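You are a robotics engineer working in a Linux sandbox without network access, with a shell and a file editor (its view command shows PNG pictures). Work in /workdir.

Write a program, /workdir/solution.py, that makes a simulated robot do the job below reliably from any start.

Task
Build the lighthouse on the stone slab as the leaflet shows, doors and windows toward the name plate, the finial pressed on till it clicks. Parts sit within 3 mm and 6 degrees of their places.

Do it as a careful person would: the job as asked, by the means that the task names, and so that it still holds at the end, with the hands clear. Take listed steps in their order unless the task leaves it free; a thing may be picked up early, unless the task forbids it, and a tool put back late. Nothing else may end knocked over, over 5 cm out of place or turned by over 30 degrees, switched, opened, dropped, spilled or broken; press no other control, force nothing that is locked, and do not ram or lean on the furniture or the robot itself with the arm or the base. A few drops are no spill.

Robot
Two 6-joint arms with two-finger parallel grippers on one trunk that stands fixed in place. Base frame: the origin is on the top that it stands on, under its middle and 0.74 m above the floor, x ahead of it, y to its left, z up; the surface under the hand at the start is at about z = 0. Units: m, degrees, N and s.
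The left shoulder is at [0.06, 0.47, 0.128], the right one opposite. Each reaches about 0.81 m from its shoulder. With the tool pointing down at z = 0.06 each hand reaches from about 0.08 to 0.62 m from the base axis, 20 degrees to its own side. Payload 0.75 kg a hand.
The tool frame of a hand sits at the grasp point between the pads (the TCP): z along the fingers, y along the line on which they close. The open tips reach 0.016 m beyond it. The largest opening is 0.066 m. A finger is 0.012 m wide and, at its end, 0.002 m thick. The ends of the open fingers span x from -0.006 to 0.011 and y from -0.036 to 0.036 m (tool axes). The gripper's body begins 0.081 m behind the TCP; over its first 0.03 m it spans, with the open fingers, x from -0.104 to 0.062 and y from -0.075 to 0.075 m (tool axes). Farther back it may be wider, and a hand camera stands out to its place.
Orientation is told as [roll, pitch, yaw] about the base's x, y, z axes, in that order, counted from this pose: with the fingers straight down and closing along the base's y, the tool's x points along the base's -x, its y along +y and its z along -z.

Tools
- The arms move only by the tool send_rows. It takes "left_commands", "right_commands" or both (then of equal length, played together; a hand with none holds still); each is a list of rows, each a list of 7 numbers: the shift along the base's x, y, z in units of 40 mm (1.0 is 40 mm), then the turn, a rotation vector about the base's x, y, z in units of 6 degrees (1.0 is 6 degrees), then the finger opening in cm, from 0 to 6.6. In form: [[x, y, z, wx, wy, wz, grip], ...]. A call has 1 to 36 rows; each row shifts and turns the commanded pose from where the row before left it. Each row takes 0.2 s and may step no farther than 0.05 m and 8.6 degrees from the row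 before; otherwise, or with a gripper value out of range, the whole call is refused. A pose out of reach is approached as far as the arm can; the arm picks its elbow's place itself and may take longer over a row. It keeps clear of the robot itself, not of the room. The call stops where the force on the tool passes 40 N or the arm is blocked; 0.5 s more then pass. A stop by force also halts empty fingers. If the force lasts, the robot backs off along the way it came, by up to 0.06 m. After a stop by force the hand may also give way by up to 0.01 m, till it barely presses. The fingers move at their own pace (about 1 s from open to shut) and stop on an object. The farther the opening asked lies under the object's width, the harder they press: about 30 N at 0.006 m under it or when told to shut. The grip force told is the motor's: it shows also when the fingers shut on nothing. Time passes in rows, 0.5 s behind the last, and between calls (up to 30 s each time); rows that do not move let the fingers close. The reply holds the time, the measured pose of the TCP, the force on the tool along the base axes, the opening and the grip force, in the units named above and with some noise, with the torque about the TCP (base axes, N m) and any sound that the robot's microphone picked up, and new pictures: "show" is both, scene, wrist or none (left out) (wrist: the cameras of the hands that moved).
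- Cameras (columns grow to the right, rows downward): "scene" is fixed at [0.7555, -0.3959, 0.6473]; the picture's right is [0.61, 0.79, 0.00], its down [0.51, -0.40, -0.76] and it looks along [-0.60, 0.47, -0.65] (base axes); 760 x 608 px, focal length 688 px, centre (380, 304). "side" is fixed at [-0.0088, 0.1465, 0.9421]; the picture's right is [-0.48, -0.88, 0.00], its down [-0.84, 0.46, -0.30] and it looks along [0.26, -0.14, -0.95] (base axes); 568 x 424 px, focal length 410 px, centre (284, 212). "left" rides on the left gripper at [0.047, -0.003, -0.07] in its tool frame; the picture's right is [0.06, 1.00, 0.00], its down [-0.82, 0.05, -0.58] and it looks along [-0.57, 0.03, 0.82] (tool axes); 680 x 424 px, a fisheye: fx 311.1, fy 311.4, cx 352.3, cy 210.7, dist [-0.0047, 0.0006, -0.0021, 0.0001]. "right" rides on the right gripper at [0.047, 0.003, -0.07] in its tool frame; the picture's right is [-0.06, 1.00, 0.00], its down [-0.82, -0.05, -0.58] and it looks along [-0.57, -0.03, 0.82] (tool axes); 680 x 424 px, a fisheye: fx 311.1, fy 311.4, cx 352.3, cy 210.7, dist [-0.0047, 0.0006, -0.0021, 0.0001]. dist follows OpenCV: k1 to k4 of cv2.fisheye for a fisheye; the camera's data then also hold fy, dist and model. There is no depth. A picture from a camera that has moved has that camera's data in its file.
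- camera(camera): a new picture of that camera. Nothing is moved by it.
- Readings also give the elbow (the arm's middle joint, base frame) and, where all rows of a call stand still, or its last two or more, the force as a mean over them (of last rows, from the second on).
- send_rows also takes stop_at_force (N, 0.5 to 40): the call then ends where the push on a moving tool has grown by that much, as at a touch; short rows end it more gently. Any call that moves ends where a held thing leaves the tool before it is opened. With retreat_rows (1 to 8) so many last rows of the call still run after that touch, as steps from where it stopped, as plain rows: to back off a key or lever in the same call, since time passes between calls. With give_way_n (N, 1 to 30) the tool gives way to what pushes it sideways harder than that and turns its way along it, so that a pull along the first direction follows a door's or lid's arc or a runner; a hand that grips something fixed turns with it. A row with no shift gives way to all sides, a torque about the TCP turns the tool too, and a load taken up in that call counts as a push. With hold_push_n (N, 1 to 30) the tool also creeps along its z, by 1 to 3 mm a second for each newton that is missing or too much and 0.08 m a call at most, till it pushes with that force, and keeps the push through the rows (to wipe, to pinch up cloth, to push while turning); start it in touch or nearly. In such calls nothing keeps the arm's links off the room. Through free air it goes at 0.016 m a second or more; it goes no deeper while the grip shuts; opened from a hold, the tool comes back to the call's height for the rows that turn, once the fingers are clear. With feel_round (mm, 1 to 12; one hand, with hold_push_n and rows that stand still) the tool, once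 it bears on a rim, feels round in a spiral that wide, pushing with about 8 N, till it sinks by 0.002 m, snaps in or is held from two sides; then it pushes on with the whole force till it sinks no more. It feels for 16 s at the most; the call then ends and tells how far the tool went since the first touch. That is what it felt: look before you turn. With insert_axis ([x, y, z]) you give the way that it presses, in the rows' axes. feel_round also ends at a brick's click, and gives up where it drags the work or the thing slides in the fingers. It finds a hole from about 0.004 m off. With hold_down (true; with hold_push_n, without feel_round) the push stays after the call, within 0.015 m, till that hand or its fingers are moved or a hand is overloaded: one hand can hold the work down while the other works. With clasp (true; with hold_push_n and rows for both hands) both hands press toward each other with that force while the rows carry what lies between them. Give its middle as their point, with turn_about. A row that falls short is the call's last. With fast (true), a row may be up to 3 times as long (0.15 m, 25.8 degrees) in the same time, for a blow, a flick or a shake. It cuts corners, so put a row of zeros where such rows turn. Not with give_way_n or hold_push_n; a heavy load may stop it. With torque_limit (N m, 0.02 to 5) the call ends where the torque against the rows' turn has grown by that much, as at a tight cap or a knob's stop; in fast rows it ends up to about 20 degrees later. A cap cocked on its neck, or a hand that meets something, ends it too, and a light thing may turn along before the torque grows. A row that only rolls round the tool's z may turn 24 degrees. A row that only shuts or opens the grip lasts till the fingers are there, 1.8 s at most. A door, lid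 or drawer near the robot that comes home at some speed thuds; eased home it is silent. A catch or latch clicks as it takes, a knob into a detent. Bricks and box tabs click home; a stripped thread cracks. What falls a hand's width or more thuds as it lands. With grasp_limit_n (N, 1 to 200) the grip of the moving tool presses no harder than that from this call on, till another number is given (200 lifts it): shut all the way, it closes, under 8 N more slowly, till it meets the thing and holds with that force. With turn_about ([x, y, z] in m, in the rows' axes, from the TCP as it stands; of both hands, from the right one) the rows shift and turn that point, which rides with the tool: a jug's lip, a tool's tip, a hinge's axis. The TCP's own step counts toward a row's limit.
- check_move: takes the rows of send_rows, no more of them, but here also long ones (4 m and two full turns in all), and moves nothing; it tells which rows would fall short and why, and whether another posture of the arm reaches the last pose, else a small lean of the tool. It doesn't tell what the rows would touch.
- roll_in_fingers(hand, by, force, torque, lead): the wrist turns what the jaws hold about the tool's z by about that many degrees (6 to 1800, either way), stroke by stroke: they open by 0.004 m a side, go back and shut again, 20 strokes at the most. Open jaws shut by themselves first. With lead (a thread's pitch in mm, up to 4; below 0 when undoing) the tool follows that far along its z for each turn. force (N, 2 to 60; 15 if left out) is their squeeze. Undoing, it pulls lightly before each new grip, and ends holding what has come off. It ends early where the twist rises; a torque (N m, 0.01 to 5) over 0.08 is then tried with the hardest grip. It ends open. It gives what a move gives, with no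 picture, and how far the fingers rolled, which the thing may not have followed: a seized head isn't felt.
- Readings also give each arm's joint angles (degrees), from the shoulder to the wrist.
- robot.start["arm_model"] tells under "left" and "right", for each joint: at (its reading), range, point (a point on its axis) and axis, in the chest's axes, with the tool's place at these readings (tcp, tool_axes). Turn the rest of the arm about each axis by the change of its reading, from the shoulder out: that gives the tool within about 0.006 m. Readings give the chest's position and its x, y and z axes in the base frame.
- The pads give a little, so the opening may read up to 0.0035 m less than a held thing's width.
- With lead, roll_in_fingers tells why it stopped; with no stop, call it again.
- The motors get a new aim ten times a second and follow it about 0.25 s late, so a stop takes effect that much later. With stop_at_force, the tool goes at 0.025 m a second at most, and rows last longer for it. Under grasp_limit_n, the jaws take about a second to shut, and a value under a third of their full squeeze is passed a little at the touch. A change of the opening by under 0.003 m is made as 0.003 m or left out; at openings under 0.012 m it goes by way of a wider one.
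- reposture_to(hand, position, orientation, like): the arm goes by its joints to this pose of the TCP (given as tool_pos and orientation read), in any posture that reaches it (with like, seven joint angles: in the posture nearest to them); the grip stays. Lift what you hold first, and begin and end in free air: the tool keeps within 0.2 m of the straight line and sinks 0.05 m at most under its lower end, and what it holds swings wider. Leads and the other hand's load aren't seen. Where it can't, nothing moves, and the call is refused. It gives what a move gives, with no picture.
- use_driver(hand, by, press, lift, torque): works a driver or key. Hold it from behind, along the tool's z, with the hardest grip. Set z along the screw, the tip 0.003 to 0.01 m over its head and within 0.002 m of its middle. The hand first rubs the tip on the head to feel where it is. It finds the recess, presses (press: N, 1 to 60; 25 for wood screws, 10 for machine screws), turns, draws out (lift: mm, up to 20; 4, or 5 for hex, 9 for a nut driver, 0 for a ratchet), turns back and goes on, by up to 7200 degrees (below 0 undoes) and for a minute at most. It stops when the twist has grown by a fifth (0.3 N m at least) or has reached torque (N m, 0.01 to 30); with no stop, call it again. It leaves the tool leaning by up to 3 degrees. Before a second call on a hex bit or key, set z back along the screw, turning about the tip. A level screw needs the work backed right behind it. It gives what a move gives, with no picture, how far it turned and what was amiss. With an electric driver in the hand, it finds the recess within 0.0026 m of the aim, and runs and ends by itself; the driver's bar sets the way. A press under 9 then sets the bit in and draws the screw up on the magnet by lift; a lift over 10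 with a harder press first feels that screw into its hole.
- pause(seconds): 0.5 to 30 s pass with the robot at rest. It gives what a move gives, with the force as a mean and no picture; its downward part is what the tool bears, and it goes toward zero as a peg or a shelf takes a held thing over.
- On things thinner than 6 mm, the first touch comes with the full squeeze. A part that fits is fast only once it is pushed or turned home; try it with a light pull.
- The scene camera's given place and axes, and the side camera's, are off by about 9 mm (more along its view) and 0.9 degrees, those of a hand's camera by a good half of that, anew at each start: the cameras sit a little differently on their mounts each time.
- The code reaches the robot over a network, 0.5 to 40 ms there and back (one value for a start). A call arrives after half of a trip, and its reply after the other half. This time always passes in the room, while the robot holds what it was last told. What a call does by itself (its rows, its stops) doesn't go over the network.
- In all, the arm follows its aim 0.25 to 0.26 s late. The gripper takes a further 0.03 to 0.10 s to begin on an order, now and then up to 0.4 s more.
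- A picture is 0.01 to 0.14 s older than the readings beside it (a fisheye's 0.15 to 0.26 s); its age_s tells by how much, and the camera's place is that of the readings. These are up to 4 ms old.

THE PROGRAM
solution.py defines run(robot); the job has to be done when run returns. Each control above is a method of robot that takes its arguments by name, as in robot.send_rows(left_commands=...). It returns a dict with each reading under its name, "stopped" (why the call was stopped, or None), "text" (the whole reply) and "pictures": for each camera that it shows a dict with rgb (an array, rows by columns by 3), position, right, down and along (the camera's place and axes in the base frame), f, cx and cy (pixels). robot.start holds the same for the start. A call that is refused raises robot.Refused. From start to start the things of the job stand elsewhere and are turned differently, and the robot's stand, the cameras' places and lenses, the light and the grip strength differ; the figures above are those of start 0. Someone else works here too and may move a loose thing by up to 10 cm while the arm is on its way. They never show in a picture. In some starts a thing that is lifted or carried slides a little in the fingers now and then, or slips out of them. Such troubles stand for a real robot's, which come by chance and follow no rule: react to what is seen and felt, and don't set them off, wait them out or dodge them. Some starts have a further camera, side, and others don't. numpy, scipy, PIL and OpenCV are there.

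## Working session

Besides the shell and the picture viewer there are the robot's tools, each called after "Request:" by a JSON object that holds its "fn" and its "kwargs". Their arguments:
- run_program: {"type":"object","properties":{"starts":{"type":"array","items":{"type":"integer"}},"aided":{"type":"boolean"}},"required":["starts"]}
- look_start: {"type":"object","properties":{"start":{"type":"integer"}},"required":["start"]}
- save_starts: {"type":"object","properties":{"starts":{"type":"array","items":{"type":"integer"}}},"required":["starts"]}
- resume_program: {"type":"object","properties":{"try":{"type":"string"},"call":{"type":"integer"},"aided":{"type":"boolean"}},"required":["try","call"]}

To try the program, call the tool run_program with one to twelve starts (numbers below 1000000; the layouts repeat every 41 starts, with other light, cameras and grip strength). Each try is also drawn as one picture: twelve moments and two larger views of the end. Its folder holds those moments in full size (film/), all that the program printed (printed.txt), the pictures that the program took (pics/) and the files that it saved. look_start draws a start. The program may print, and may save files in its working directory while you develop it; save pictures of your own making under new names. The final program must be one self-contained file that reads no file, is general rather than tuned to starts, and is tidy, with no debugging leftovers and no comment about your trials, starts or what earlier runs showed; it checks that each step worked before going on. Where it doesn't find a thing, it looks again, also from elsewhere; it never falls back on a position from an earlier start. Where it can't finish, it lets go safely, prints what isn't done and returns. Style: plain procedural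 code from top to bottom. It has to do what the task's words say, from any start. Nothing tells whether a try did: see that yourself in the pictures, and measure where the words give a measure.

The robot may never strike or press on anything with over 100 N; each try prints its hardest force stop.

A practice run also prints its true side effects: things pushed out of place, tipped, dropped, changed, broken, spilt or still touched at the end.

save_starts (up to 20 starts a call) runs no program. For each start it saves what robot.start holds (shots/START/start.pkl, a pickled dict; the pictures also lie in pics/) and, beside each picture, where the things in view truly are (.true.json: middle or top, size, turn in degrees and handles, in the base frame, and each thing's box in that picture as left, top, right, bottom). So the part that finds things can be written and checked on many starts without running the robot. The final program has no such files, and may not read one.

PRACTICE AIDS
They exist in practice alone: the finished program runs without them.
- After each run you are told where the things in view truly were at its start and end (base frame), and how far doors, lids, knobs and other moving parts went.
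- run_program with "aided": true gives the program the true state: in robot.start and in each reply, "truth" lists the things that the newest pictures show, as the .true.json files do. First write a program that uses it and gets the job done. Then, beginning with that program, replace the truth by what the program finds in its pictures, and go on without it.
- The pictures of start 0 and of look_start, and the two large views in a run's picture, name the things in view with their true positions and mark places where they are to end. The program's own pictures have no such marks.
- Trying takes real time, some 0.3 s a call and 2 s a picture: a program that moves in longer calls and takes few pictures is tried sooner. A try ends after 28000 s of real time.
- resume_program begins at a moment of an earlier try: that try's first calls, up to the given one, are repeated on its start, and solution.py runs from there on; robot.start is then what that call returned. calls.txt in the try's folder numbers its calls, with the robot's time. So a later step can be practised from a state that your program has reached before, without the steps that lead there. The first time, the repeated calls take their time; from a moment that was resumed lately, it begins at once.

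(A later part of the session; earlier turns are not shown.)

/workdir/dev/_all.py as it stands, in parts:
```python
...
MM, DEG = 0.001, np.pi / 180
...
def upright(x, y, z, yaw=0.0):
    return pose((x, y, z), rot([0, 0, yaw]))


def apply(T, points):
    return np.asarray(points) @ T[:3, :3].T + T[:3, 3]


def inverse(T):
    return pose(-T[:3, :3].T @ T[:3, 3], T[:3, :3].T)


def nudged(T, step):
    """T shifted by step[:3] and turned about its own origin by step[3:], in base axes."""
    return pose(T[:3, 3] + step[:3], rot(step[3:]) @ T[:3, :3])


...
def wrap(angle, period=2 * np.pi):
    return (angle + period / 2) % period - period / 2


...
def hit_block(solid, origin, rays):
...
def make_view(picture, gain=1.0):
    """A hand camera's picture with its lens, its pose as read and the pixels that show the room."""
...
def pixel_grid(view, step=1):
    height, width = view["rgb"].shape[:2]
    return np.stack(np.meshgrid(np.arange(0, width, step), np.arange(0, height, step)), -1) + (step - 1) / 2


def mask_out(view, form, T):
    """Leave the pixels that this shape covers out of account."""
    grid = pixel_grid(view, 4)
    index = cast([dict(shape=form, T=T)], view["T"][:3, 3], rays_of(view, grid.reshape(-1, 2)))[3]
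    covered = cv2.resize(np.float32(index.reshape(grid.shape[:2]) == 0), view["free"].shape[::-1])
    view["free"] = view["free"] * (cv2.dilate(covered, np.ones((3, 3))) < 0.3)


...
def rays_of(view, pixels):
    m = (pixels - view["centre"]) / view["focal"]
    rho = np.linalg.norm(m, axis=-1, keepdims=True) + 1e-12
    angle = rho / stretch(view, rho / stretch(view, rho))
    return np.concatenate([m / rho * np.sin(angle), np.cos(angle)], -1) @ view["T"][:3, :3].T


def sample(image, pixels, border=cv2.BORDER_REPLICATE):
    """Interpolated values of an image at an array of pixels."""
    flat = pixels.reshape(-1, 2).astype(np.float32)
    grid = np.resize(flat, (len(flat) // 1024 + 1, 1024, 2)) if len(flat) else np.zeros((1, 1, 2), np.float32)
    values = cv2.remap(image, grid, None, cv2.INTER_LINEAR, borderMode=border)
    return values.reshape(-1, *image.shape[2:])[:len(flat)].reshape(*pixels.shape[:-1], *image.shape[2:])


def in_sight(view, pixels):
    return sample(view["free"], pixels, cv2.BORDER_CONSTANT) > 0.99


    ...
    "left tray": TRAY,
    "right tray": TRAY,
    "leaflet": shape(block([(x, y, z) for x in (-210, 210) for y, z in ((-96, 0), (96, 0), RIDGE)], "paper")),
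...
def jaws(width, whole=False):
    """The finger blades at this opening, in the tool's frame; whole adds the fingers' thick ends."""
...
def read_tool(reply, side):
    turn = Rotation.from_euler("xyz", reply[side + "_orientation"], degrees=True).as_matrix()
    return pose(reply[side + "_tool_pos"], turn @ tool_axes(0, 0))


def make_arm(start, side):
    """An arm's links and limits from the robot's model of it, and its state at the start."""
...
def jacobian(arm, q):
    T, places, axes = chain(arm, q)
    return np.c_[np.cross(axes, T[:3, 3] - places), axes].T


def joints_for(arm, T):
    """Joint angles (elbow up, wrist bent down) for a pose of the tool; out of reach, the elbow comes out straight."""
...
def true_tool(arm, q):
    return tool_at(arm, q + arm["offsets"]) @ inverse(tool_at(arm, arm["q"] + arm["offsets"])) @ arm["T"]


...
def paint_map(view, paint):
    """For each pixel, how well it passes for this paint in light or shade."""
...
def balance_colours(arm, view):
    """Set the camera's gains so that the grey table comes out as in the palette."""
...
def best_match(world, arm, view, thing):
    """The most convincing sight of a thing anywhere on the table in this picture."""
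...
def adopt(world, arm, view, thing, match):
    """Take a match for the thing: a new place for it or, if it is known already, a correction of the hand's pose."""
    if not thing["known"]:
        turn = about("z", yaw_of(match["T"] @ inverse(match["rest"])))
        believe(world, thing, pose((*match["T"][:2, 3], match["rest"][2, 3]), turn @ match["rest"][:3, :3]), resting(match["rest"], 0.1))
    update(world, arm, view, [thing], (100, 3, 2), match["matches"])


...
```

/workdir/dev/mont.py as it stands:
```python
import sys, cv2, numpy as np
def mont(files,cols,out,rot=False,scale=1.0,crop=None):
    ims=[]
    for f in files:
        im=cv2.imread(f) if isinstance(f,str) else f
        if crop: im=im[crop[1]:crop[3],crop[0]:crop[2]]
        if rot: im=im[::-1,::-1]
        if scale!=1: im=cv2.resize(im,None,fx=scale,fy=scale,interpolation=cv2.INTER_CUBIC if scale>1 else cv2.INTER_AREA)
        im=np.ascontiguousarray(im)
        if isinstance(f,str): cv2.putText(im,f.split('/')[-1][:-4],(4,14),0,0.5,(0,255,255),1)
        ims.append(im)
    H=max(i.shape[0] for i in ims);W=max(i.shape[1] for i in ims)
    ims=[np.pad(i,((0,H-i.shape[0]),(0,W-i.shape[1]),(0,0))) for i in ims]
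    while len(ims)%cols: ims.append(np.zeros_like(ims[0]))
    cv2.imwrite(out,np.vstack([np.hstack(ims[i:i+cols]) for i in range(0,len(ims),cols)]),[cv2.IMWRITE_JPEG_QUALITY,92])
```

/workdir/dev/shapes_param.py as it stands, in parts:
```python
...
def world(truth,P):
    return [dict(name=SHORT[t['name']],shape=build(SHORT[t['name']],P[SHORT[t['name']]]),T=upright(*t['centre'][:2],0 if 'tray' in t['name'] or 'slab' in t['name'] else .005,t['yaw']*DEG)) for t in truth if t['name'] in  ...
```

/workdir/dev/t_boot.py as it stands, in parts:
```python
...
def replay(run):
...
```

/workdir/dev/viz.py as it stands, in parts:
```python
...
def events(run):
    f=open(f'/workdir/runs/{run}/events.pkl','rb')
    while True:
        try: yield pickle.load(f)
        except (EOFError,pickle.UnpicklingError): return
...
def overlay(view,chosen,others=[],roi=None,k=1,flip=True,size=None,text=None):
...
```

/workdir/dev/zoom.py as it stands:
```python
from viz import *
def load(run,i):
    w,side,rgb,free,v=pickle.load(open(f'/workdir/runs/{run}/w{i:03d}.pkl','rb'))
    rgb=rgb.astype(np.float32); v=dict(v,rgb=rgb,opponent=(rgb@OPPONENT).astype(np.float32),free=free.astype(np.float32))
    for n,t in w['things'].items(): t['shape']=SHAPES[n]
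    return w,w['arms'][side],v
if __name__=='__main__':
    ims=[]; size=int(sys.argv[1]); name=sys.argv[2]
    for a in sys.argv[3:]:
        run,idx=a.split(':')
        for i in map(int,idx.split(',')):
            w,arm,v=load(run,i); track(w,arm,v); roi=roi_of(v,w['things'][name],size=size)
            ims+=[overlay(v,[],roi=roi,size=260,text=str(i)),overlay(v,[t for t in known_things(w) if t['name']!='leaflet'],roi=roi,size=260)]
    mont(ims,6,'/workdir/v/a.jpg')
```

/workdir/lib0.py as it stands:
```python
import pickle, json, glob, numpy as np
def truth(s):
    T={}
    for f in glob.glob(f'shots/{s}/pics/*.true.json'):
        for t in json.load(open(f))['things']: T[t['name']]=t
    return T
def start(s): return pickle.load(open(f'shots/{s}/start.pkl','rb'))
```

View /workdir/v/a.jpg

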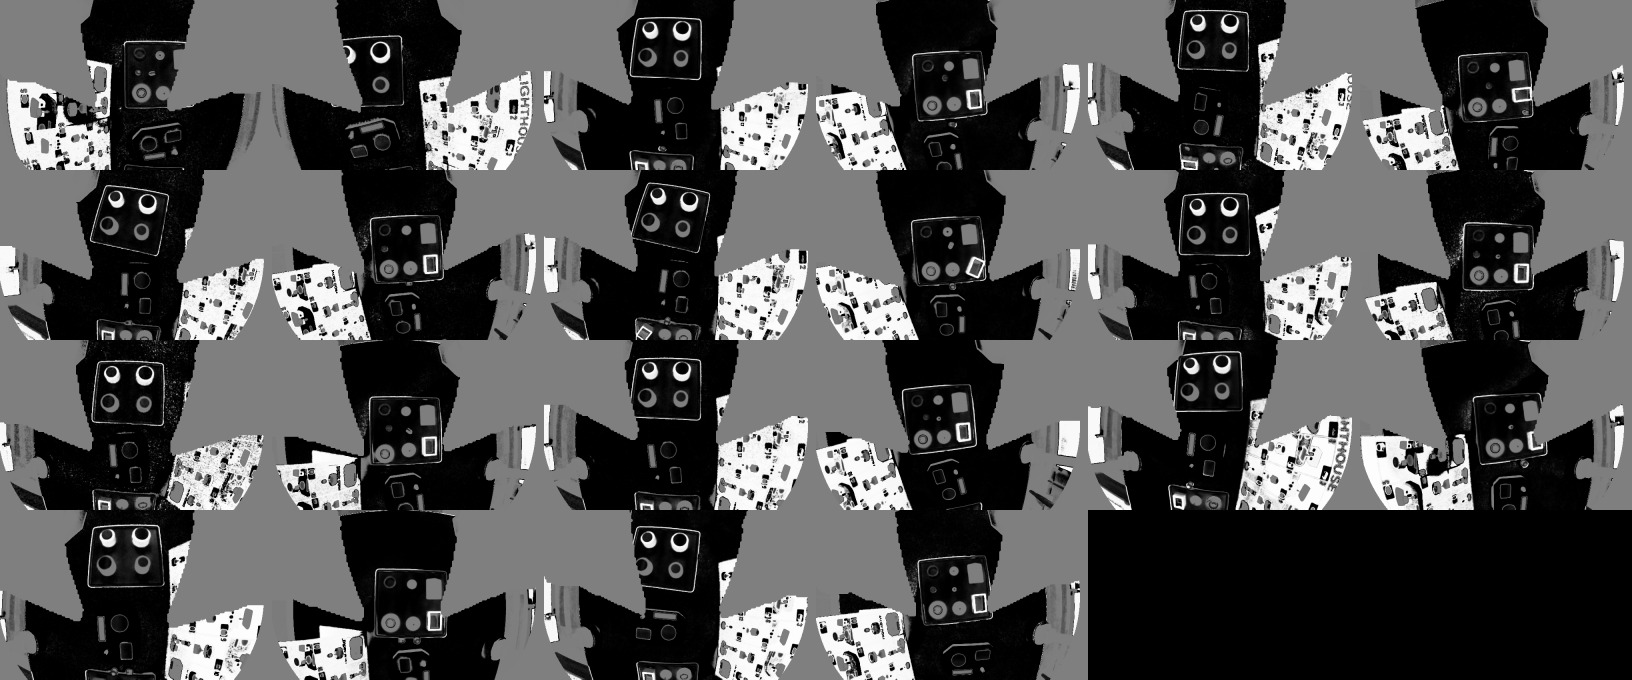

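```bash
cd /workdir/dev; export OMP_NUM_THREADS=1; cat > /tmp/a.py <<'E'
import sys; sys.path.insert(0,'/workdir/dev')
from t_boot import *
from scipy.optimize import differential_evolution
S=pickle.load(open('/tmp/S.pkl','rb'))
def find_leaflet(world, views,seed):
    leaflet, samples = world["things"]["leaflet"], []
    for view in views:
        papery = np.tanh(8 * (paint_map(view, "paper") - paint_map(view, "table"))) - paint_map(view, "tray")
        pixels = pixel_grid(view, 10)
        pixels = pixels[in_sight(view, pixels)]
        samples.append((view["T"][:3, 3], rays_of(view, pixels), sample(cv2.blur(papery, (9, 9)), pixels)))

    def uncovered(place):
        back = inverse(upright(*place[:2], 0, place[2]))
        return -sum(papery[hit_block(leaflet["shape"]["solids"][0], apply(back, eye), rays @ back[:3, :3].T)[0] < 9].sum()
                    for eye, rays, papery in samples)
    R=[differential_evolution(uncovered, [(0, 0.8), (-0.6, 0.6), (yaw-1, yaw+1)], popsize=8, maxiter=40, seed=seed, polish=False) for yaw in np.arange(4)*np.pi/2]
    best=min(R,key=lambda r:r.fun)
    return best.x,sorted(round(-r.fun) for r in R)
for run,(w,V,truth) in S.items():
  for seed in (0,1):
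    t0=time.time(); x,sc=find_leaflet(w,V,seed); t=truth['leaflet']
    print(run,sc,(x[:2]-t['centre'][:2])*1e3,round(wrap(x[2]-t['yaw']*DEG)/DEG,1),round(time.time()-t0,1))
E
python3 /tmp/a.py
```

```text
011_start12 [383, 407, 422, 462] [-15.9  -3.3] 4.4 0.9
011_start12 [381, 407, 423, 465] [-16.4   1.8] 0.4 0.9
012_start0 [358, 391, 413, 413] [ 12.9 -51. ] -1.9 0.9
012_start0 [357, 392, 413, 413] [ 16.7 -79.5] -0.7 0.8
012_start4 [316, 329, 351, 382] [ 7.7 -4.6] 2.5 1.0
012_start4 [317, 329, 353, 383] [7.1 1.8] 0.8 1.1
012_start7 [280, 288, 331, 336] [ 4.3 -2. ] 2.7 1.0
012_start7 [283, 285, 333, 335] [6.1 0.9] 0.8 0.8
012_start17 [345, 364, 432, 437] [7.4 0. ] 2.3 0.9
012_start17 [374, 407, 432, 437] [7.9 4.2] 1.5 0.8
017_start1 [267, 272, 295, 303] [3.3 0.1] 1.1 0.9
017_start1 [269, 271, 294, 303] [ 2.5 -2.5] 1.7 1.0
012_start18 [226, 226, 228, 229] [ 2.8 -3. ] -177.3 1.0
012_start18 [224, 226, 228, 229] [ 2.3 -3.1] 3.0 1.0
012_start22 [358, 369, 408, 421] [3.2 5.7] -0.6 0.9
012_start22 [343, 359, 404, 421] [2.9 3.9] -0.3 0.8
012_start34 [356, 371, 377, 417] [18.2 -7.4] 1.8 0.9
012_start34 [356, 370, 377, 417] [12.6 -2.7] 0.9 0.8
012_start39 [307, 309, 329, 334] [0.3 0.4] 1.3 0.8
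012_start39 [307, 307, 332, 333] [ 2.4 -3.8] 0.6 0.8
017_start5 [336, 344, 391, 418] [ 0.7 -2.8] 0.7 0.9
017_start5 [335, 349, 395, 418] [ 0.9 -2.5] 0.4 0.8
```

```bash
cd /workdir/dev; python3 -c "
from mont import mont
mont([f'/workdir/shots/{s}/pics/000_{c}.png' for s in (0,7,12,18) for c in ('left','right')],4,'/workdir/v/a.jpg',rot=True,scale=.55)"; ls /workdir/shots/0/pics
```

```text
000_left.json
000_left.png
000_left.true.json
000_right.json
000_right.png
000_right.true.json
000_scene.json
000_scene.png
000_scene.true.json
000_side.json
000_side.png
000_side.true.json
```

View /workdir/v/a.jpg

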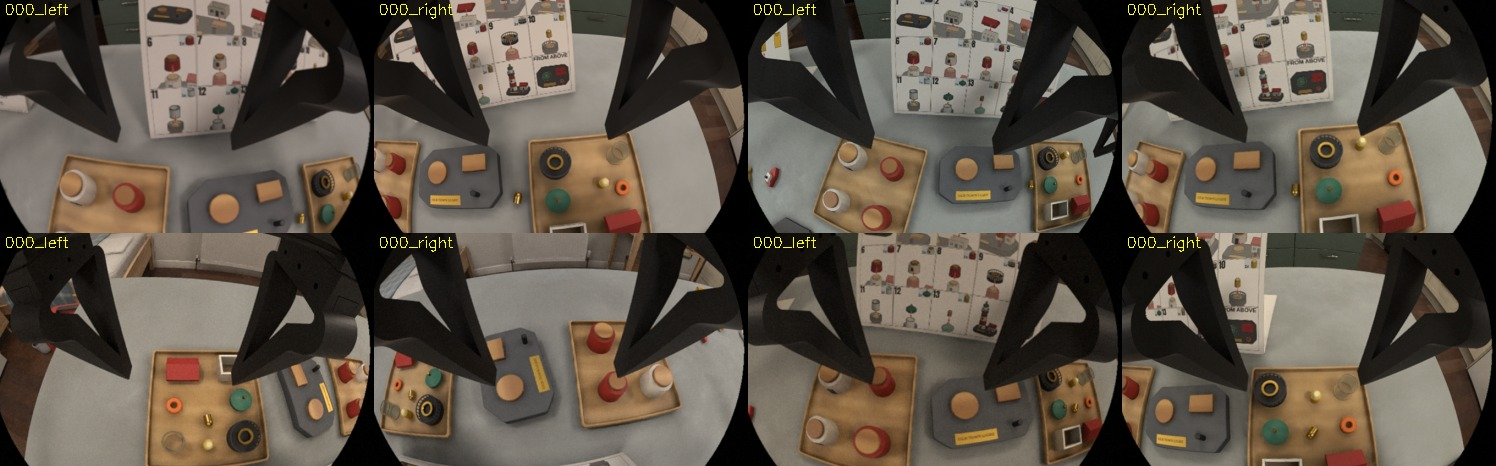

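```bash
cd /workdir/dev; export OMP_NUM_THREADS=1; python3 - <<'E'
s=open('/tmp/a.py').read()
s=s.replace("  for seed in (0,1):","""  st=next(events(run))[2]
  for side,a in w['arms'].items():
    v=make_view(st['pictures'][side],a['gain']); Tt=true_tool(a,joints_for(a,read_tool(st,side))); v['T']=Tt@a['mount']; mask_out(v,jaws(.066,True),Tt); V.append(v)
  for seed in (0,1):""")
open('/tmp/a.py','w').write(s)
E
python3 /tmp/a.py
```

```text
011_start12 [384, 391, 422, 468] [-19.1  -7.1] 6.9 1.6
011_start12 [383, 405, 424, 467] [-12.2  -2.7] 3.7 1.5
012_start0 [763, 786, 882, 886] [ 7.8 -2.5] -0.1 2.0
012_start0 [758, 788, 880, 885] [6.6 0.6] 0.5 1.9
012_start4 [629, 667, 772, 800] [ 7.9 -4.5] 0.4 1.8
012_start4 [652, 665, 771, 800] [ 9.1 -2.7] 0.6 1.8
012_start7 [652, 686, 849, 853] [ 5.1 -1.2] 3.2 1.9
012_start7 [693, 714, 848, 856] [ 3.5 -1.8] 2.5 1.6
012_start17 [816, 841, 971, 978] [8.6 4.1] 0.5 1.6
012_start17 [815, 841, 969, 977] [9.8 4. ] 1.0 1.7
017_start1 [667, 669, 780, 789] [ 3.4 -2. ] 0.1 1.8
017_start1 [666, 667, 778, 787] [ 3.8 -5.2] 0.3 1.5
012_start18 [451, 453, 524, 524] [ 5.5 -2.5] 1.9 1.6
012_start18 [450, 454, 524, 524] [ 3.8 -0.6] -0.4 1.6
012_start22 [599, 637, 770, 784] [4.2 5.4] -0.6 1.6
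012_start22 [613, 641, 770, 785] [3.6 3.9] 0.2 1.6
012_start34 [662, 669, 753, 862] [10.8 -6.5] -0.1 2.0
012_start34 [662, 665, 753, 862] [10.3 -7.6] 0.0 1.7
012_start39 [625, 648, 788, 806] [ 1.9 -0.5] 1.9 1.8
012_start39 [647, 648, 784, 810] [-0.1 -5.2] 1.5 1.6
017_start5 [711, 711, 843, 883] [ 3.1 -1. ] 0.5 1.7
017_start5 [709, 711, 859, 883] [ 1.5 -2.6] 0.9 1.6
```

```bash
cd /workdir; python3 - <<'E'
from lib0 import *
print(truth(0)['brass finial']); print(truth(0)['door drum'])
for s in range(41):
    T=truth(s); f=T.get('brass finial'); tr=T['lantern tray']; sl=T['stone slab']
    def loc(p,b):
        a=np.radians(b['yaw']); d=np.array(p['centre'][:2])-b['centre'][:2]; return (np.array([[np.cos(a),np.sin(a)],[-np.sin(a),np.cos(a)]])@d*1e3).round()
    print(s,'fin',loc(f,tr),f['centre'][2],f['yaw'],f['tilt'],'trayyaw',tr['yaw'],'slab',sl['yaw'],'| lamp',loc(T['yellow lamp'],tr),T['yellow lamp']['tilt'],'| yaws',[T[n]['yaw'] for n in('door drum','window drum','white cottage','red roof')])
E
grep -E "^  (travel|plan_for)" runs/017_start1/log.txt | awk '{s[$1]+=$NF; n[$1]++} END{for(k in s) print k,s[k],n[k]}'; grep -E "^  V" runs/017_start1/log.txt | awk '{s+=$NF} END{print s}'
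```

```text
{'name': 'brass finial', 'centre': [0.32, -0.052, 0.007], 'size': [0.015, 0.015, 0.021], 'yaw': -103.0, 'tilt': 88, 'foot_top_z': [-0.004, 0.018], 'box': [119, 12, 144, 42]}
{'name': 'door drum', 'centre': [0.351, 0.348, 0.027], 'size': [0.058, 0.058, 0.044], 'yaw': -88.0, 'tilt': 0, 'foot_top_z': [0.005, 0.049], 'box': [498, 43, 577, 121]}
0 fin [-129.    7.] 0.007 -103.0 88 trayyaw -86.0 slab -82.0 | lamp [22. 14.] 0 | yaws [-88.0, -88.0, -86.0, -86.0]
1 fin [-0.  5.] 0.016 -93.0 0 trayyaw -93.0 slab -83.0 | lamp [ 5. 70.] 0 | yaws [-88.0, -88.0, -93.0, -93.0]
2 fin [17. 37.] 0.012 166.0 88 trayyaw -90.0 slab -78.0 | lamp [ 5. 70.] 0 | yaws [-96.0, -96.0, -90.0, -90.0]
3 fin [-0.  5.] 0.016 -92.0 0 trayyaw -92.0 slab 142.0 | lamp [ 6. 69.] 0 | yaws [-86.0, -86.0, -92.0, -92.0]
4 fin [-89. -87.] 0.012 159.0 88 trayyaw -90.0 slab 83.0 | lamp [ 4. 22.] 0 | yaws [-90.0, -90.0, -179.0, -90.0]
5 fin [0. 5.] 0.016 -88.0 0 trayyaw -88.0 slab 176.0 | lamp [ 5. 70.] 0 | yaws [-97.0, -97.0, -88.0, -88.0]
6 fin [ 6. -9.] 0.012 -65.0 88 trayyaw -92.0 slab -69.0 | lamp [ 5. 70.] 0 | yaws [-95.0, -95.0, -92.0, -92.0]
7 fin [-113.    0.] 0.007 -38.0 88 trayyaw -90.0 slab -87.0 | lamp [ 5. 70.] 0 | yaws [-98.0, -98.0, -90.0, -90.0]
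8 fin [-6. 30.] 0.012 87.0 88 trayyaw -90.0 slab -173.0 | lamp [ 5. 70.] 0 | yaws [-85.0, -85.0, -90.0, -90.0]
9 fin [0. 5.] 0.016 -86.0 0 trayyaw -86.0 slab 46.0 | lamp [ 5. 70.] 0 | yaws [-88.0, -88.0, -86.0, -86.0]
10 fin [-0.  5.] 0.016 -84.0 0 trayyaw -84.0 slab -86.0 | lamp [ 4. 70.] 0 | yaws [-89.0, -89.0, -84.0, -84.0]
11 fin [ 16. -13.] 0.012 -173.0 88 trayyaw -85.0 slab -89.0 | lamp [ 5. 71.] 0 | yaws [-95.0, -95.0, -85.0, -85.0]
12 fin [ 2. 29.] 0.012 14.0 88 trayyaw 94.0 slab 11.0 | lamp [ 5. 70.] 0 | yaws [87.0, 87.0, 94.0, 94.0]
13 fin [0. 5.] 0.016 -89.0 0 trayyaw -89.0 slab 28.0 | lamp [10. 44.] 0 | yaws [-79.0, -79.0, -89.0, -89.0]
14 fin [20.  2.] 0.012 142.0 88 trayyaw -85.0 slab 3.0 | lamp [-1. 43.] 0 | yaws [-93.0, -93.0, -85.0, -85.0]
15 fin [ 7. -2.] 0.012 -37.0 88 trayyaw -90.0 slab -102.0 | lamp [ 5. 70.] 0 | yaws [-92.0, -92.0, -90.0, -90.0]
16 fin [0. 5.] 0.016 -90.0 0 trayyaw -90.0 slab 3.0 | lamp [ 8. 48.] 0 | yaws [-84.0, -84.0, -90.0, -90.0]
17 fin [14. -6.] 0.012 -120.0 88 trayyaw -90.0 slab -93.0 | lamp [-115.   -1.] 0 | yaws [-98.0, -98.0, -118.0, -90.0]
18 fin [-4. -9.] 0.012 -38.0 88 trayyaw -92.0 slab -86.0 | lamp [ 7. 53.] 0 | yaws [-92.0, -92.0, -92.0, -92.0]
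19 fin [-119.  -14.] 0.007 -82.0 88 trayyaw -90.0 slab -162.0 | lamp [ 5. 70.] 0 | yaws [-93.0, -93.0, -90.0, -90.0]
20 fin [-134.  -14.] 0.007 -101.0 88 trayyaw -94.0 slab -23.0 | lamp [12. 23.] 0 | yaws [-104.0, -104.0, -94.0, -94.0]
21 fin [-14. -21.] 0.012 133.0 88 trayyaw -90.0 slab 97.0 | lamp [ 5. 70.] 0 | yaws [-101.0, -101.0, -90.0, -90.0]
22 fin [0. 5.] 0.016 -90.0 0 trayyaw -90.0 slab -82.0 | lamp [10. 43.] 0 | yaws [-91.0, -91.0, -90.0, -90.0]
23 fin [ 22. -11.] 0.012 166.0 88 trayyaw -90.0 slab -176.0 | lamp [ 5. 70.] 0 | yaws [-92.0, -92.0, -90.0, -90.0]
24 fin [1. 5.] 0.016 -94.0 0 trayyaw -94.0 slab 161.0 | lamp [ 5. 71.] 0 | yaws [-99.0, -99.0, -94.0, -94.0]
25 fin [17.  5.] 0.012 -50.0 88 trayyaw -95.0 slab -98.0 | lamp [ 5. 71.] 0 | yaws [-97.0, -97.0, -95.0, -95.0]
26 fin [  7. -21.] 0.012 -159.0 88 trayyaw -90.0 slab -93.0 | lamp [-1. 27.] 0 | yaws [-88.0, -88.0, -90.0, -90.0]
27 fin [0. 5.] 0.016 -87.0 0 trayyaw -87.0 slab 159.0 | lamp [ 1. 51.] 0 | yaws [-87.0, -87.0, -87.0, -87.0]
28 fin [1. 5.] 0.016 -93.0 0 trayyaw -93.0 slab 109.0 | lamp [ 5. 70.] 0 | yaws [-88.0, -88.0, -93.0, -93.0]
29 fin [12.  6.] 0.012 -121.0 88 trayyaw -93.0 slab -177.0 | lamp [ 5. 70.] 0 | yaws [-97.0, -97.0, -93.0, -93.0]
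30 fin [7. 1.] 0.012 -122.0 88 trayyaw -92.0 slab -89.0 | lamp [ 4. 70.] 0 | yaws [-90.0, -90.0, -92.0, -92.0]
31 fin [0. 5.] 0.016 -97.0 0 trayyaw -97.0 slab -5.0 | lamp [ 4. 70.] 0 | yaws [-91.0, -91.0, -97.0, -97.0]
32 fin [ 12. -17.] 0.012 91.0 88 trayyaw -87.0 slab 169.0 | lamp [11. 35.] 0 | yaws [-91.0, -91.0, -87.0, -87.0]
33 fin [-0.  5.] 0.016 -95.0 0 trayyaw -95.0 slab 11.0 | lamp [ 5. 70.] 0 | yaws [-100.0, -100.0, -95.0, -95.0]
34 fin [0. 5.] 0.016 -88.0 0 trayyaw -88.0 slab -93.0 | lamp [-123.  -29.] 0 | yaws [-86.0, -86.0, -88.0, -88.0]
35 fin [0. 5.] 0.016 -88.0 0 trayyaw -88.0 slab 0.0 | lamp [-2. 45.] 0 | yaws [-85.0, -85.0, -88.0, -88.0]
36 fin [-16. -25.] 0.012 -66.0 88 trayyaw -86.0 slab -91.0 | lamp [ 5. 70.] 0 | yaws [-82.0, -82.0, -86.0, -86.0]
37 fin [0. 5.] 0.016 -90.0 0 trayyaw -90.0 slab -80.0 | lamp [ 5. 70.] 0 | yaws [-87.0, -87.0, -90.0, -90.0]
38 fin [-0.  5.] 0.016 -83.0 0 trayyaw -83.0 slab -158.0 | lamp [ 5. 71.] 0 | yaws [-98.0, -98.0, -83.0, -83.0]
39 fin [-117.   28.] 0.007 81.0 88 trayyaw -90.0 slab -85.0 | lamp [-114.  -19.] 0 | yaws [-87.0, -87.0, -90.0, -90.0]
40 fin [1. 5.] 0.016 -95.0 0 trayyaw -95.0 slab -180.0 | lamp [ 5. 71.] 0 | yaws [-92.0, -92.0, -95.0, -95.0]
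travel 4.9 33
plan_for 23.7 12
36.2
```

```bash
cd /workdir; grep -n "PLAN" runs/017_start1/log.txt; awk '/PLAN window drum/,/PLAN narrow/' runs/017_start1/log.txt | cut -c1-210
```

```text
8:PLAN cottage right 4.9098651006547165 29.999999999999993
46:PLAN roof right 4.489131408916217 29.999999999999993
91:PLAN life ring right 3.8957381413300842 29.999999999999993
129:PLAN door drum left 4.96 29.999999999999993
169:PLAN wide red drum left 4.96 29.999999999999993
209:PLAN window drum left 4.96 29.999999999999993
249:PLAN narrow red drum left 4.96 29.999999999999993
286:PLAN gallery right 4.420033315618123 29.999999999999993
324:PLAN lamp right 4.377198159174894 40.000000000000014
370:PLAN lantern right 4.586875938996148 40.000000000000014
410:PLAN dome left 4.513449746316054 29.999999999999993
449:PLAN finial right 4.054025422465926 40.000000000000014
PLAN window drum left 4.96 29.999999999999993
  travel window drum => True w65.6 q[ -5.  -8. 131. -35.  60. 102.] 0.2s
  V42 t313 c234 hand[ 0.2  0.9  0.  -0.1 -0.1  0.1] part[-0.6 -0.3 -0.   0.   0.  -0.4] 0.45/300 base 0.55/101 err[-0.5  1.6  0.1] tilt0  0.6s
      s [  1.2 -16.4  -3.2   0.7  -0.6   0.1] -> [  1.3 -15.3  -3.7   0.5  -0.7  -0.1] F [-0.2  0.8  1.7]  
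      s [ -0.   -1.4 -25.8   0.2  -0.1   0.2] -> [  0.9  -1.9 -24.3   0.2   0.2   0.5] F [0.2 1.1 3.1]  
      s [-0.6 -0.  -6.3  0.  -0.2 -0.2] -> [-0.4  0.1 -6.7  0.1  0.  -0.1] F [ 1.2 -0.1  3.2]  
  V43 t318 c239 hand[-0.2 -0.4 -0.3  0.  -0.  -0. ] part[-0.  -0.1 -0.   0.   0.  -0.2] 0.38/348 base 0.50/97 err[-0.5  1.6  0.1] tilt0  0.4s
      s [ -0.3   0.1 -18.4  -0.   -0.2  -0.3] -> [ -0.2  -0.4 -19.   -0.1  -0.    0.1] F [0.9 0.4 3. ]  
      s [-0.1  0.3 -3.2  0.  -0.2 -0.4] -> [ 0.2 -0.3 -2.6  0.  -0.1 -0. ] F [ 0.3 -0.5  2.7]  
      s [-0.3  0.5 -0.6  0.  -0.1 -0.4] -> [-0.8  0.3 -0.4  0.  -0.  -0.2] F [1.  0.1 2.7]  
  set_fingers window drum => dict w46.9 q[-11.   1. 137. -44.  45. 110.] 0.0s
  V44 t324 c246 hand[ 0.   0.2 -0.   0.   0.1 -0. ] part[ 0.   0.2  0.   0.4 -0.3 -0.3] 0.44/283 base 0.50/101 err[-1.   1.6  0.5] tilt1  0.4s
  grasp window drum => None w46.9 q[-11.  -5. 134. -37.  53. 101.] 1.7s
  travel window drum => True w46.9 q[-48.  15.  92. -23.  51.  46.] 0.1s
  V45 t335 c250 hand[-0.2 -0.9  0.   0.  -0.   0.1] part[-0.3 -1.  -0.  -0.3  0.3 -0.1] 0.39/284 base 0.35/194 REL[-3.8  3.  34.  -0.   1.5 -0.9] err[-0.5  1.6  0.8] tilt1  0.4s
      s [  3.6  -2.8 -10.3   0.   -1.2   0.7] -> [ 6.6 -5.6 -4.3 -0.7 -1.2  0.7] F [ 0.6 -1.1  2.1]  
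      s [-2.   1.8 -8.1  0.6 -0.2  0.2] -> [-2.4  1.7 -9.2  0.5 -0.3  0.5] F [ 0.5 -0.3  2. ]  
      s [-0.3  0.6 -4.4  0.2  0.1 -0.3] -> [ 0.1  0.7 -3.7  0.1 -0.2  0.1] F [0.  0.2 2.8]  
  V46 t338 c255 hand[ 0.3  0.1  0.  -0.1  0.1  0. ] part[ 0.2  0.   0.1 -0.2  0.1 -0.1] 0.39/284 base 0.32/160 REL[ 0.5 -0.2 16.5 -0.4 -0.1  0.2] err[0.2 1.7 0.3] tilt1  0.3s
      s [-0.3  0.1 -1.5  0.   0.   0. ] -> [-0.1  0.3 -1.3  0.  -0.   0. ] F [ 0.7 -0.4  2.6]  
      s [-0.2 -0.  -1.5  0.   0.   0. ] -> [-0.3  0.5 -1.5  0.  -0.   0. ] F [ 0.9 -0.9  1.2]  
      s [-0.1 -0.3 -1.5  0.   0.   0. ] -> [ 0.  -0.4 -1.2  0.   0.   0.1] F [ 0.4 -1.2  3.4]  
      s [-0.1 -0.1 -1.5  0.   0.   0. ] -> [ 0.2 -0.6 -1.7  0.  -0.  -0.1] F [0.4 0.1 2.6]  
      s [-0.2  0.2 -1.5  0.   0.   0. ] -> [-0.3  0.3 -1.3  0.  -0.   0. ] F [-0.5 -0.4  2.9]  
      s [-0.   0.1 -1.5  0.   0.   0. ] -> [-0.1  0.4 -1.2  0.  -0.  -0.1] F [ 0.7 -0.7  3.2]  
      s [ 0.  -0.2 -1.5  0.   0.   0. ] -> [ 0.  -0.1 -2.4  0.  -0.   0.1] F [ 0.6 -0.9  1.8]  
      s [ 0.  -0.1 -2.5  0.   0.   0. ] -> [-0.3 -0.2 -2.2  0.  -0.  -0.1] F [-0.6 -0.2  1.6]  
      s [ 0.1  0.  -2.5  0.   0.   0. ] -> [ 0.7 -0.2 -2.5  0.2 -0.1  0.1] F [ 0.8 -0.1  2.4]  
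      s [-0.1  0.1 -2.5  0.   0.   0. ] -> [-0.3 -0.3 -1.6  0.  -0.   0. ] F [0.  0.3 4. ]  
      s [-0.   0.1 -2.5  0.   0.   0. ] -> [ 0.  -1.   0.3 -0.4  0.   0.4] F [0.2 0.5 7.1]  
      s [-0.   0.5 -2.5  0.   0.   0. ] -> [ 0.8 -1.2 -0.1 -0.5 -0.3 -0.1] F [ 0.3  1.1 10.9]  
  lower window drum => 0.0064244192423813 w47.1 q[-49.  17.  96. -24.  42.  47.] 0.0s
  V47 t348 c269 hand[ 0.   0.3 -0.2 -0.   0.   0. ] part[-0.2  0.9  0.1  2.   1.   0. ] 0.40/281 base 0.36/128 REL[ 0.2 -1.2 -0.1  0.9  0.6  0.5] err[-0.3  1.5  0.7] tilt1  0.4s
  fit_in window drum => True w47.1 q[-49.  17.  96. -24.  43.  47.] 1.4s
  set_fingers window drum => dict w59.2 q[-49.  17.  96. -23.  43.  47.] 0.0s
  set_fingers window drum => dict w66.0 q[-48.  14.  94. -21.  51.  45.] 0.0s
  V48 t353 c275 hand[ 0.2 -0.2 -0.1 -0.   0.1 -0. ] [('roof', 0.01)] 0.8s
  V49 t353 c275 hand[ 0.  0. -0. -0.  0.  0.] part[ 0.  -0.1 -0.1 -0.   0.  -0.1] 0.56/282 base 0.45/102 REL[-0.1 -0.8 -0.9 -0.2  0.6 -0.2] err[ 0.1  0.7 -0.1] tilt0  0.6s
  let_go window drum => True w66.0 q[-48.  14.  94. -21.  51.  45.] 1.6s
  plan_for narrow red drum => dict  2.2s
PLAN narrow red drum left 4.96 29.999999999999993
```

```bash
cd /workdir/dev; export OMP_NUM_THREADS=1; cat > /tmp/k.py <<'E'
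import sys; sys.path.insert(0,'/workdir/dev')
from viz import *
np.set_printoptions(precision=2)
E=list(events('017_start1')); st=E[0][2]
A={s:make_arm(st,s) for s in('left','right')}; rows=[]
for k,kw,r in E[1:]:
    if k!='send_rows': continue
    for s,a in A.items():
        c=kw.get(s+'_commands')
        if not c: continue
        for row in c: a['command']=nudged(a['command'],np.r_[np.array(row[:3])*.04,np.array(row[3:6])*6*DEG])
        q=joints_for(a,read_tool(r,s)); qc=joints_for(a,a['command'])
        tau=-jacobian(a,q).T@np.r_[r[s+'_contact_force'],r[s+'_wrist_torque']]
        rows.append(np.r_[qc-q,tau,q])
        if r['stopped']: a['command']=read_tool(r,s); print('stop',r['stopped'])
R=np.array(rows); print(len(R))
for j in range(6):
    X=np.c_[R[:,j],np.ones(len(R))]; w=np.linalg.lstsq(X,R[:,6+j],rcond=None)[0]
    print(j,w,'res',np.std(X@w-R[:,6+j]).round(2),'tau sd',R[:,6+j].std().round(2),'dq sd deg',(R[:,j].std()/DEG).round(2), 'max',(np.abs(R[:,j]).max()/DEG).round(1))
E
python3 /tmp/k.py; cat ../runs/018*/printed.txt | head -50
```

```text
483
0 [12.46  0.01] res 0.38 tau sd 0.39 dq sd deg 0.39 max 1.4
1 [33.27  0.73] res 1.42 tau sd 1.53 dq sd deg 1.02 max 2.4
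2 [62.94  0.93] res 1.3 tau sd 1.55 dq sd deg 0.76 max 2.2
3 [0.63 0.03] res 0.19 tau sd 0.19 dq sd deg 0.71 max 2.1
4 [4.53 0.55] res 1.02 tau sd 1.02 dq sd deg 0.98 max 3.1
5 [-0.58 -0.01] res 0.03 tau sd 0.03 dq sd deg 0.64 max 1.9
0 [-0.1  0.1 -0.1  0.3 -0.1  0.1] [ 3.4 10.3  5.6]  
1 [ 0.3  0.4 -0.1  0.6 -0.3 -0. ] [3.4 8.7 7.3]  
2 [ 0.3  0.4 -0.2  0.6 -0.3 -0. ] [2.  4.6 5.1]  
3 [-0.1 -0.3 -0.2  0.4 -0.3  0. ] [2.  1.8 5.2]  
4 [ 0.  -0.2 -0.3  0.6 -0.4  0. ] [ 4.   7.8 10.6]  
5 [-1.5 -1.8 -0.2  0.2  0.1 -0.1] [-1.7 -3.5  4.4]  
6 [-1.5 -1.7 -0.2  0.2  0.1 -0.1] [-1.  -2.9  6.1]  
7 [-0.6 -0.4 -0.6  0.5 -0.1  0. ] [-2.5 -5.3  6.6]  
8 [ 0.4  1.9 -0.1  0.8 -0.3  0.1] [ 0.7  3.5 14.2]  
9 [ 0.3  0.7 -0.2  0.4 -0.1 -0.1] [-1.7 -4.5  9.8]  
10 [ 0.4  0.9 -0.2  0.6 -0.2  0. ] [ 2.7  5.4 16.8]  
11 [ 0.4  0.4 -0.3  0.8 -0.3  0. ] [ 0.6  2.1 15.3]  
12 [-0.2 -0.4 -0.   0.2 -0.1 -0. ] [-1.8 -3.3 13.3]  
13 [-0.1 -0.1 -0.   0.2 -0.1 -0. ] [ 0.2 -1.4 17. ]  
14 [ 0.7  0.8 -1.3  0.5 -0.4 -0. ] [ 2.6  5.6 20.8] snap 
0 [-0.4 -0.9 -1.3 -0.2  0.1 -0. ] [-2.4 -3.3 13.2]  
1 [-0.1 -0.1 -1.3 -0.8  0.4 -0.1] [-1.2 -4.7 10.7]  
2 [-0.1 -0.1 -1.3 -0.8  0.4  0.2] [ 2.6  5.4 13.8]  
3 [ 0.2  0.  -1.3 -0.3  0.3 -0.1] [ 0.4  1.7 11.3]  
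4 [-0.7 -1.9 -1.2 -1.1  0.6 -0.1] [-1.5 -6.7  2.1]  
5 [ 0.1  0.2 -1.2 -0.6  0.3  0.1] [3.4 7.4 9.4]  
6 [ 0.3  0.7 -1.2 -0.5  0.2  0.2] [2.2 6.7 7.6]  
7 [ 0.1  0.3 -1.2 -0.6  0.3  0.2] [1.2 1.2 2.1]  
8 [ 0.4 -1.9 -0.2 -1.1  0.3 -0.4] [-2. -6. -4.]  
9 [-0.2  0.3  1.5 -0.5  0.2 -0.1] [ 0.8  2.4 -0.3]  
```

```bash
cd /workdir/dev; export OMP_NUM_THREADS=1; cat > /tmp/k.py <<'E'
import sys; sys.path.insert(0,'/workdir/dev')
from zoom import *
np.set_printoptions(precision=2)
run=glob.glob('/workdir/runs/018*')[0].split('/')[-1]
E=list(events(run)); w,a,v=load('017_start1',95); s=a['side']; rows=[]
for k,kw,r in E[1:]:
    if k!='send_rows': continue
    for row in kw[s+'_commands']: a['command']=nudged(a['command'],np.r_[np.array(row[:3])*.04,np.array(row[3:6])*6*DEG])
    q=joints_for(a,read_tool(r,s)); qc=joints_for(a,a['command'])
    tau=-jacobian(a,q).T@np.r_[r[s+'_contact_force'],r[s+'_wrist_torque']]
    print((qc-q)/DEG,tau,r[s+'_contact_force'],r[s+'_wrist_torque'])
print(q/DEG, a['links'], jacobian(a,q)[2])
E
python3 /tmp/k.py
```

```text
[ 0.16 -1.4   0.69 -0.75 -0.38  0.62] [-0.3   1.97  3.99 -0.01  2.69 -0.03] [5.0, 12.4, 6.3] [-0.12, 0.1, -0.02]
[ 0.18 -1.26  0.89 -0.86 -0.4   0.73] [-0.66  1.92  3.47 -0.13  2.26 -0.05] [3.4, 10.3, 5.6] [-0.08, 0.09, -0.03]
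[ 0.16 -1.14  1.08 -0.71 -0.33  0.59] [-0.28  3.1   3.99 -0.02  2.19 -0.04] [3.4, 8.7, 7.3] [-0.13, 0.13, -0.01]
[ 0.15 -0.71  0.63 -0.62  0.39  0.47] [-0.05  2.55  2.81  0.14  1.5   0.05] [2.0, 4.6, 5.1] [0.04, -0.09, 0.01]
[ 0.13 -0.25  0.23 -0.51  0.82  0.4 ] [ 0.65  3.06  2.68  0.25  1.22 -0.01] [2.0, 1.8, 5.2] [0.17, -0.06, 0.02]
[ 0.13 -0.18  0.58 -0.5   0.6   0.43] [ 0.28  5.27  5.42  0.21  2.59 -0.02] [4.0, 7.8, 10.6] [-0.08, 0.08, 0.0]
[ 0.07  0.4   0.18 -0.52  0.52  0.27] [-0.08  3.42  1.66  0.08  0.2   0.02] [-1.7, -3.5, 4.4] [0.18, -0.12, 0.01]
[ 0.01  0.64  0.36 -0.51  0.1   0.25] [0.17 4.04 2.16 0.23 0.22 0.07] [-1.0, -2.9, 6.1] [-0.14, -0.05, 0.0]
[ 0.03  0.85  0.35 -0.58  0.32  0.33] [-0.01  4.68  2.03  0.11 -0.16 -0.01] [-2.5, -5.3, 6.6] [-0.15, 0.02, -0.06]
[ 0.03  0.85  0.35 -0.58  0.32  0.33] [0.05 5.29 2.58 0.2  0.08 0.05] [-2.1, -4.8, 7.7] [-0.16, -0.03, -0.02]
[ 0.03  0.62  1.14 -0.67  0.17  0.43] [-0.47  8.13  6.32  0.09  2.23  0.  ] [0.7, 3.5, 14.2] [-0.16, 0.06, -0.02]
[ 0.04  0.93  0.99 -0.63  0.46  0.3 ] [ 0.19  6.85  3.86  0.16  0.74 -0.04] [-1.7, -4.5, 9.8] [0.18, -0.05, -0.01]
[ 0.06  0.86  1.58 -0.73  0.15  0.5 ] [ 0.15  9.44  7.76  0.26  2.99 -0.01] [2.7, 5.4, 16.8] [-0.1, 0.08, 0.0]
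[ 0.08  1.49  0.74 -0.68  1.22  0.43] [-0.17  9.19  6.87  0.2   2.4  -0.  ] [0.6, 2.1, 15.3] [0.04, -0.04, -0.02]
[ 0.05  1.8   0.77 -0.62  1.13  0.35] [-0.22  8.86  5.47  0.11  1.37 -0.  ] [-1.8, -3.3, 13.3] [0.19, -0.05, 0.04]
[ 0.05  1.72  1.47 -0.66  0.51  0.41] [ 0.47 10.47  6.99  0.3   1.87 -0.04] [0.2, -1.4, 17.0] [-0.11, 0.13, 0.0]
[ 0.05  1.76  1.55 -0.56  0.78  0.46] [ 0.08 11.82  9.43  0.29  3.46 -0.04] [2.6, 5.6, 20.8] [-0.16, 0.12, -0.03]
[ 0.05  1.76  1.55 -0.56  0.78  0.46] [ 0.33 11.74  9.2   0.32  3.31 -0.06] [2.6, 4.6, 20.4] [-0.11, 0.13, -0.03]
[ 0.05  2.01  0.31 -0.52  1.54  0.33] [-0.48  8.87  5.43  0.09  1.34 -0.01] [-2.4, -3.3, 13.2] [0.2, -0.13, -0.03]
[ 0.03  1.53  0.39 -0.47  1.32  0.24] [ 0.54  7.44  4.25  0.35  0.85 -0.  ] [-1.2, -4.7, 10.7] [0.19, -0.14, -0.03]
[ 0.1   0.86  0.94 -0.78  0.54  0.65] [0.13 7.59 6.38 0.3  2.55 0.03] [2.6, 5.4, 13.8] [-0.14, -0.01, -0.03]
[ 0.16  0.61  0.58 -0.89  0.73  0.61] [-0.19  6.77  5.03  0.09  1.75 -0.03] [0.4, 1.7, 11.3] [0.04, 0.01, -0.01]
[ 0.16  0.58  0.05 -0.88  0.48  0.54] [ 0.85  2.39  0.38  0.21 -0.57 -0.04] [-1.5, -6.7, 2.1] [0.22, -0.05, 0.0]
[ 0.18 -0.08  0.44 -1.03  0.13  0.75] [0.06 4.56 4.71 0.19 2.27 0.02] [3.4, 7.4, 9.4] [-0.17, 0.04, -0.02]
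[ 0.24 -0.53  0.44 -1.25  0.06  1.08] [-0.48  3.53  3.76 -0.04  1.82  0.01] [2.2, 6.7, 7.6] [-0.21, 0.12, 0.02]
[ 0.25 -0.41 -0.68 -1.21  0.96  0.98] [ 0.36  1.32  1.29  0.11  0.73 -0.02] [1.2, 1.2, 2.1] [0.22, -0.07, 0.01]
[ 0.23 -0.85 -0.22 -0.84 -0.25  0.66] [ 0.37 -1.51 -2.25 -0.01 -1.36 -0.01] [-2.0, -6.0, -4.0] [0.13, -0.01, 0.03]
[ 0.11 -1.41  0.31 -0.72 -0.78  0.5 ] [-0.14 -0.59  0.07  0.04  0.28  0.04] [0.8, 2.4, -0.3] [-0.1, -0.05, -0.02]
[ 0.1  -1.42  0.33 -0.71 -0.79  0.48] [-0.22 -0.86 -0.03 -0.01  0.32  0.05] [0.9, 2.8, -0.7] [-0.06, -0.03, 0.02]
[67.26 38.64 42.49 -5.1  58.77  8.49] [0.31 0.3  0.2 ] [ 0.   -0.62 -0.42 -0.01 -0.13  0.  ]
```

```bash
cd /workdir/dev; export OMP_NUM_THREADS=1; ls ../runs; cat > /tmp/k.py <<'E'
import sys,os; sys.path.insert(0,'/workdir/dev')
from viz import *
for f in sorted(glob.glob('/workdir/runs/*/events.pkl')):
    run=f.split('/')[-2]
    if run<'011': continue
    last={}; t=0; tool={}
    for i,(k,kw,r) in enumerate(events(run)):
        t=r.get('t',t); tool={s:r.get(s+'_tool_pos',tool.get(s)) for s in('left','right')}
        for th in r.get('truth',[]):
            n=th['name']; c=np.array(th['centre'])
            if n in last and np.linalg.norm(c[:2]-last[n][0][:2])>.004 and abs(c[2]-last[n][0][2])<.004 : print(run,n,'call',last[n][1],i,'t',t,last[n][0]*1e3,c*1e3,last[n][2],th['yaw'],tool)
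            last[n]=c,i,th['yaw']
E
python3 /tmp/k.py; cd ..; python3 - <<'E'
from lib0 import *
import collections
N=collections.defaultdict(list)
for s in range(60):
    for n,t in truth(s).items(): N[n].append((s,t))
for n,L in N.items():
    if len(L)<55: print(n,len(L),L[0][1]['size'],[(s,t['centre'][:2]) for s,t in L[:6]])
E
```

```text
004_start5
005_start1
006_start22
007_start7
008_start1
008_start5
009_start1
010_start1
010_start5
011_start12
012_start0
012_start17
012_start18
012_start22
012_start34
012_start39
012_start4
012_start7
013_start1
013_start5
014_start1
015_start1
016_start1
017_start1
017_start5
018_start1
017_start1 window drum call 247 248 t 334.3 [320. 144. 151.] [314.  97. 152.] -84.0 -83.0 {'left': [0.3135, 0.0983, 0.1624], 'right': [0.3441, -0.42, 0.3237]}
017_start5 wide red drum call 225 226 t 317.1 [291. 198. 124.] [324.  48. 121.] -52.0 0.0 {'left': [0.3229, 0.0431, 0.1329], 'right': [0.341, -0.4224, 0.3277]}
```

```bash
cd /workdir/dev; export OMP_NUM_THREADS=1; cat > /tmp/k.py <<'E'
import sys; sys.path.insert(0,'/workdir/dev')
from t_boot import *
V=[]; ims=[]
for i,(w,a,v,truth) in enumerate(replay('012_start39')):
    T=w['things']; balance_colours(a,v); V.append((a,v))
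    for n in('slab',a['side']+' tray'): adopt(w,a,v,T[n],best_match(w,a,v,T[n]))
    if i==1: break
for a,v in V:
    m=best_match(w,a,v,T['roof']); print(m['score'],m['T'][:3,3]*1e3,truth['roof'],T['slab']['T'][:3,3]*1e3,truth['slab']['centre'],T['right tray']['T'][:3,3]*1e3,truth['right tray']['centre']); ims.append(overlay(v,[m]))
mont(ims,2,'/workdir/v/a.jpg')
E
python3 /tmp/k.py
```

```text
0.2072345945463921 [283. 279.   5.] {'name': 'red roof', 'centre': [0.262, -0.215, 0.021], 'size': [0.06, 0.046, 0.031], 'yaw': -90.0, 'tilt': 0, 'foot_top_z': [0.005, 0.036]} [320.   69.3   0.1] [0.321, 0.068, 0.023] [ 325.3 -169.7   -0. ] [0.33, -0.17, 0.008]
0.5987113960320579 [ 159.3 -554.8    0.1] {'name': 'red roof', 'centre': [0.262, -0.215, 0.021], 'size': [0.06, 0.046, 0.031], 'yaw': -90.0, 'tilt': 0, 'foot_top_z': [0.005, 0.036]} [320.   69.3   0.1] [0.321, 0.068, 0.023] [ 325.3 -169.7   -0. ] [0.33, -0.17, 0.008]
```

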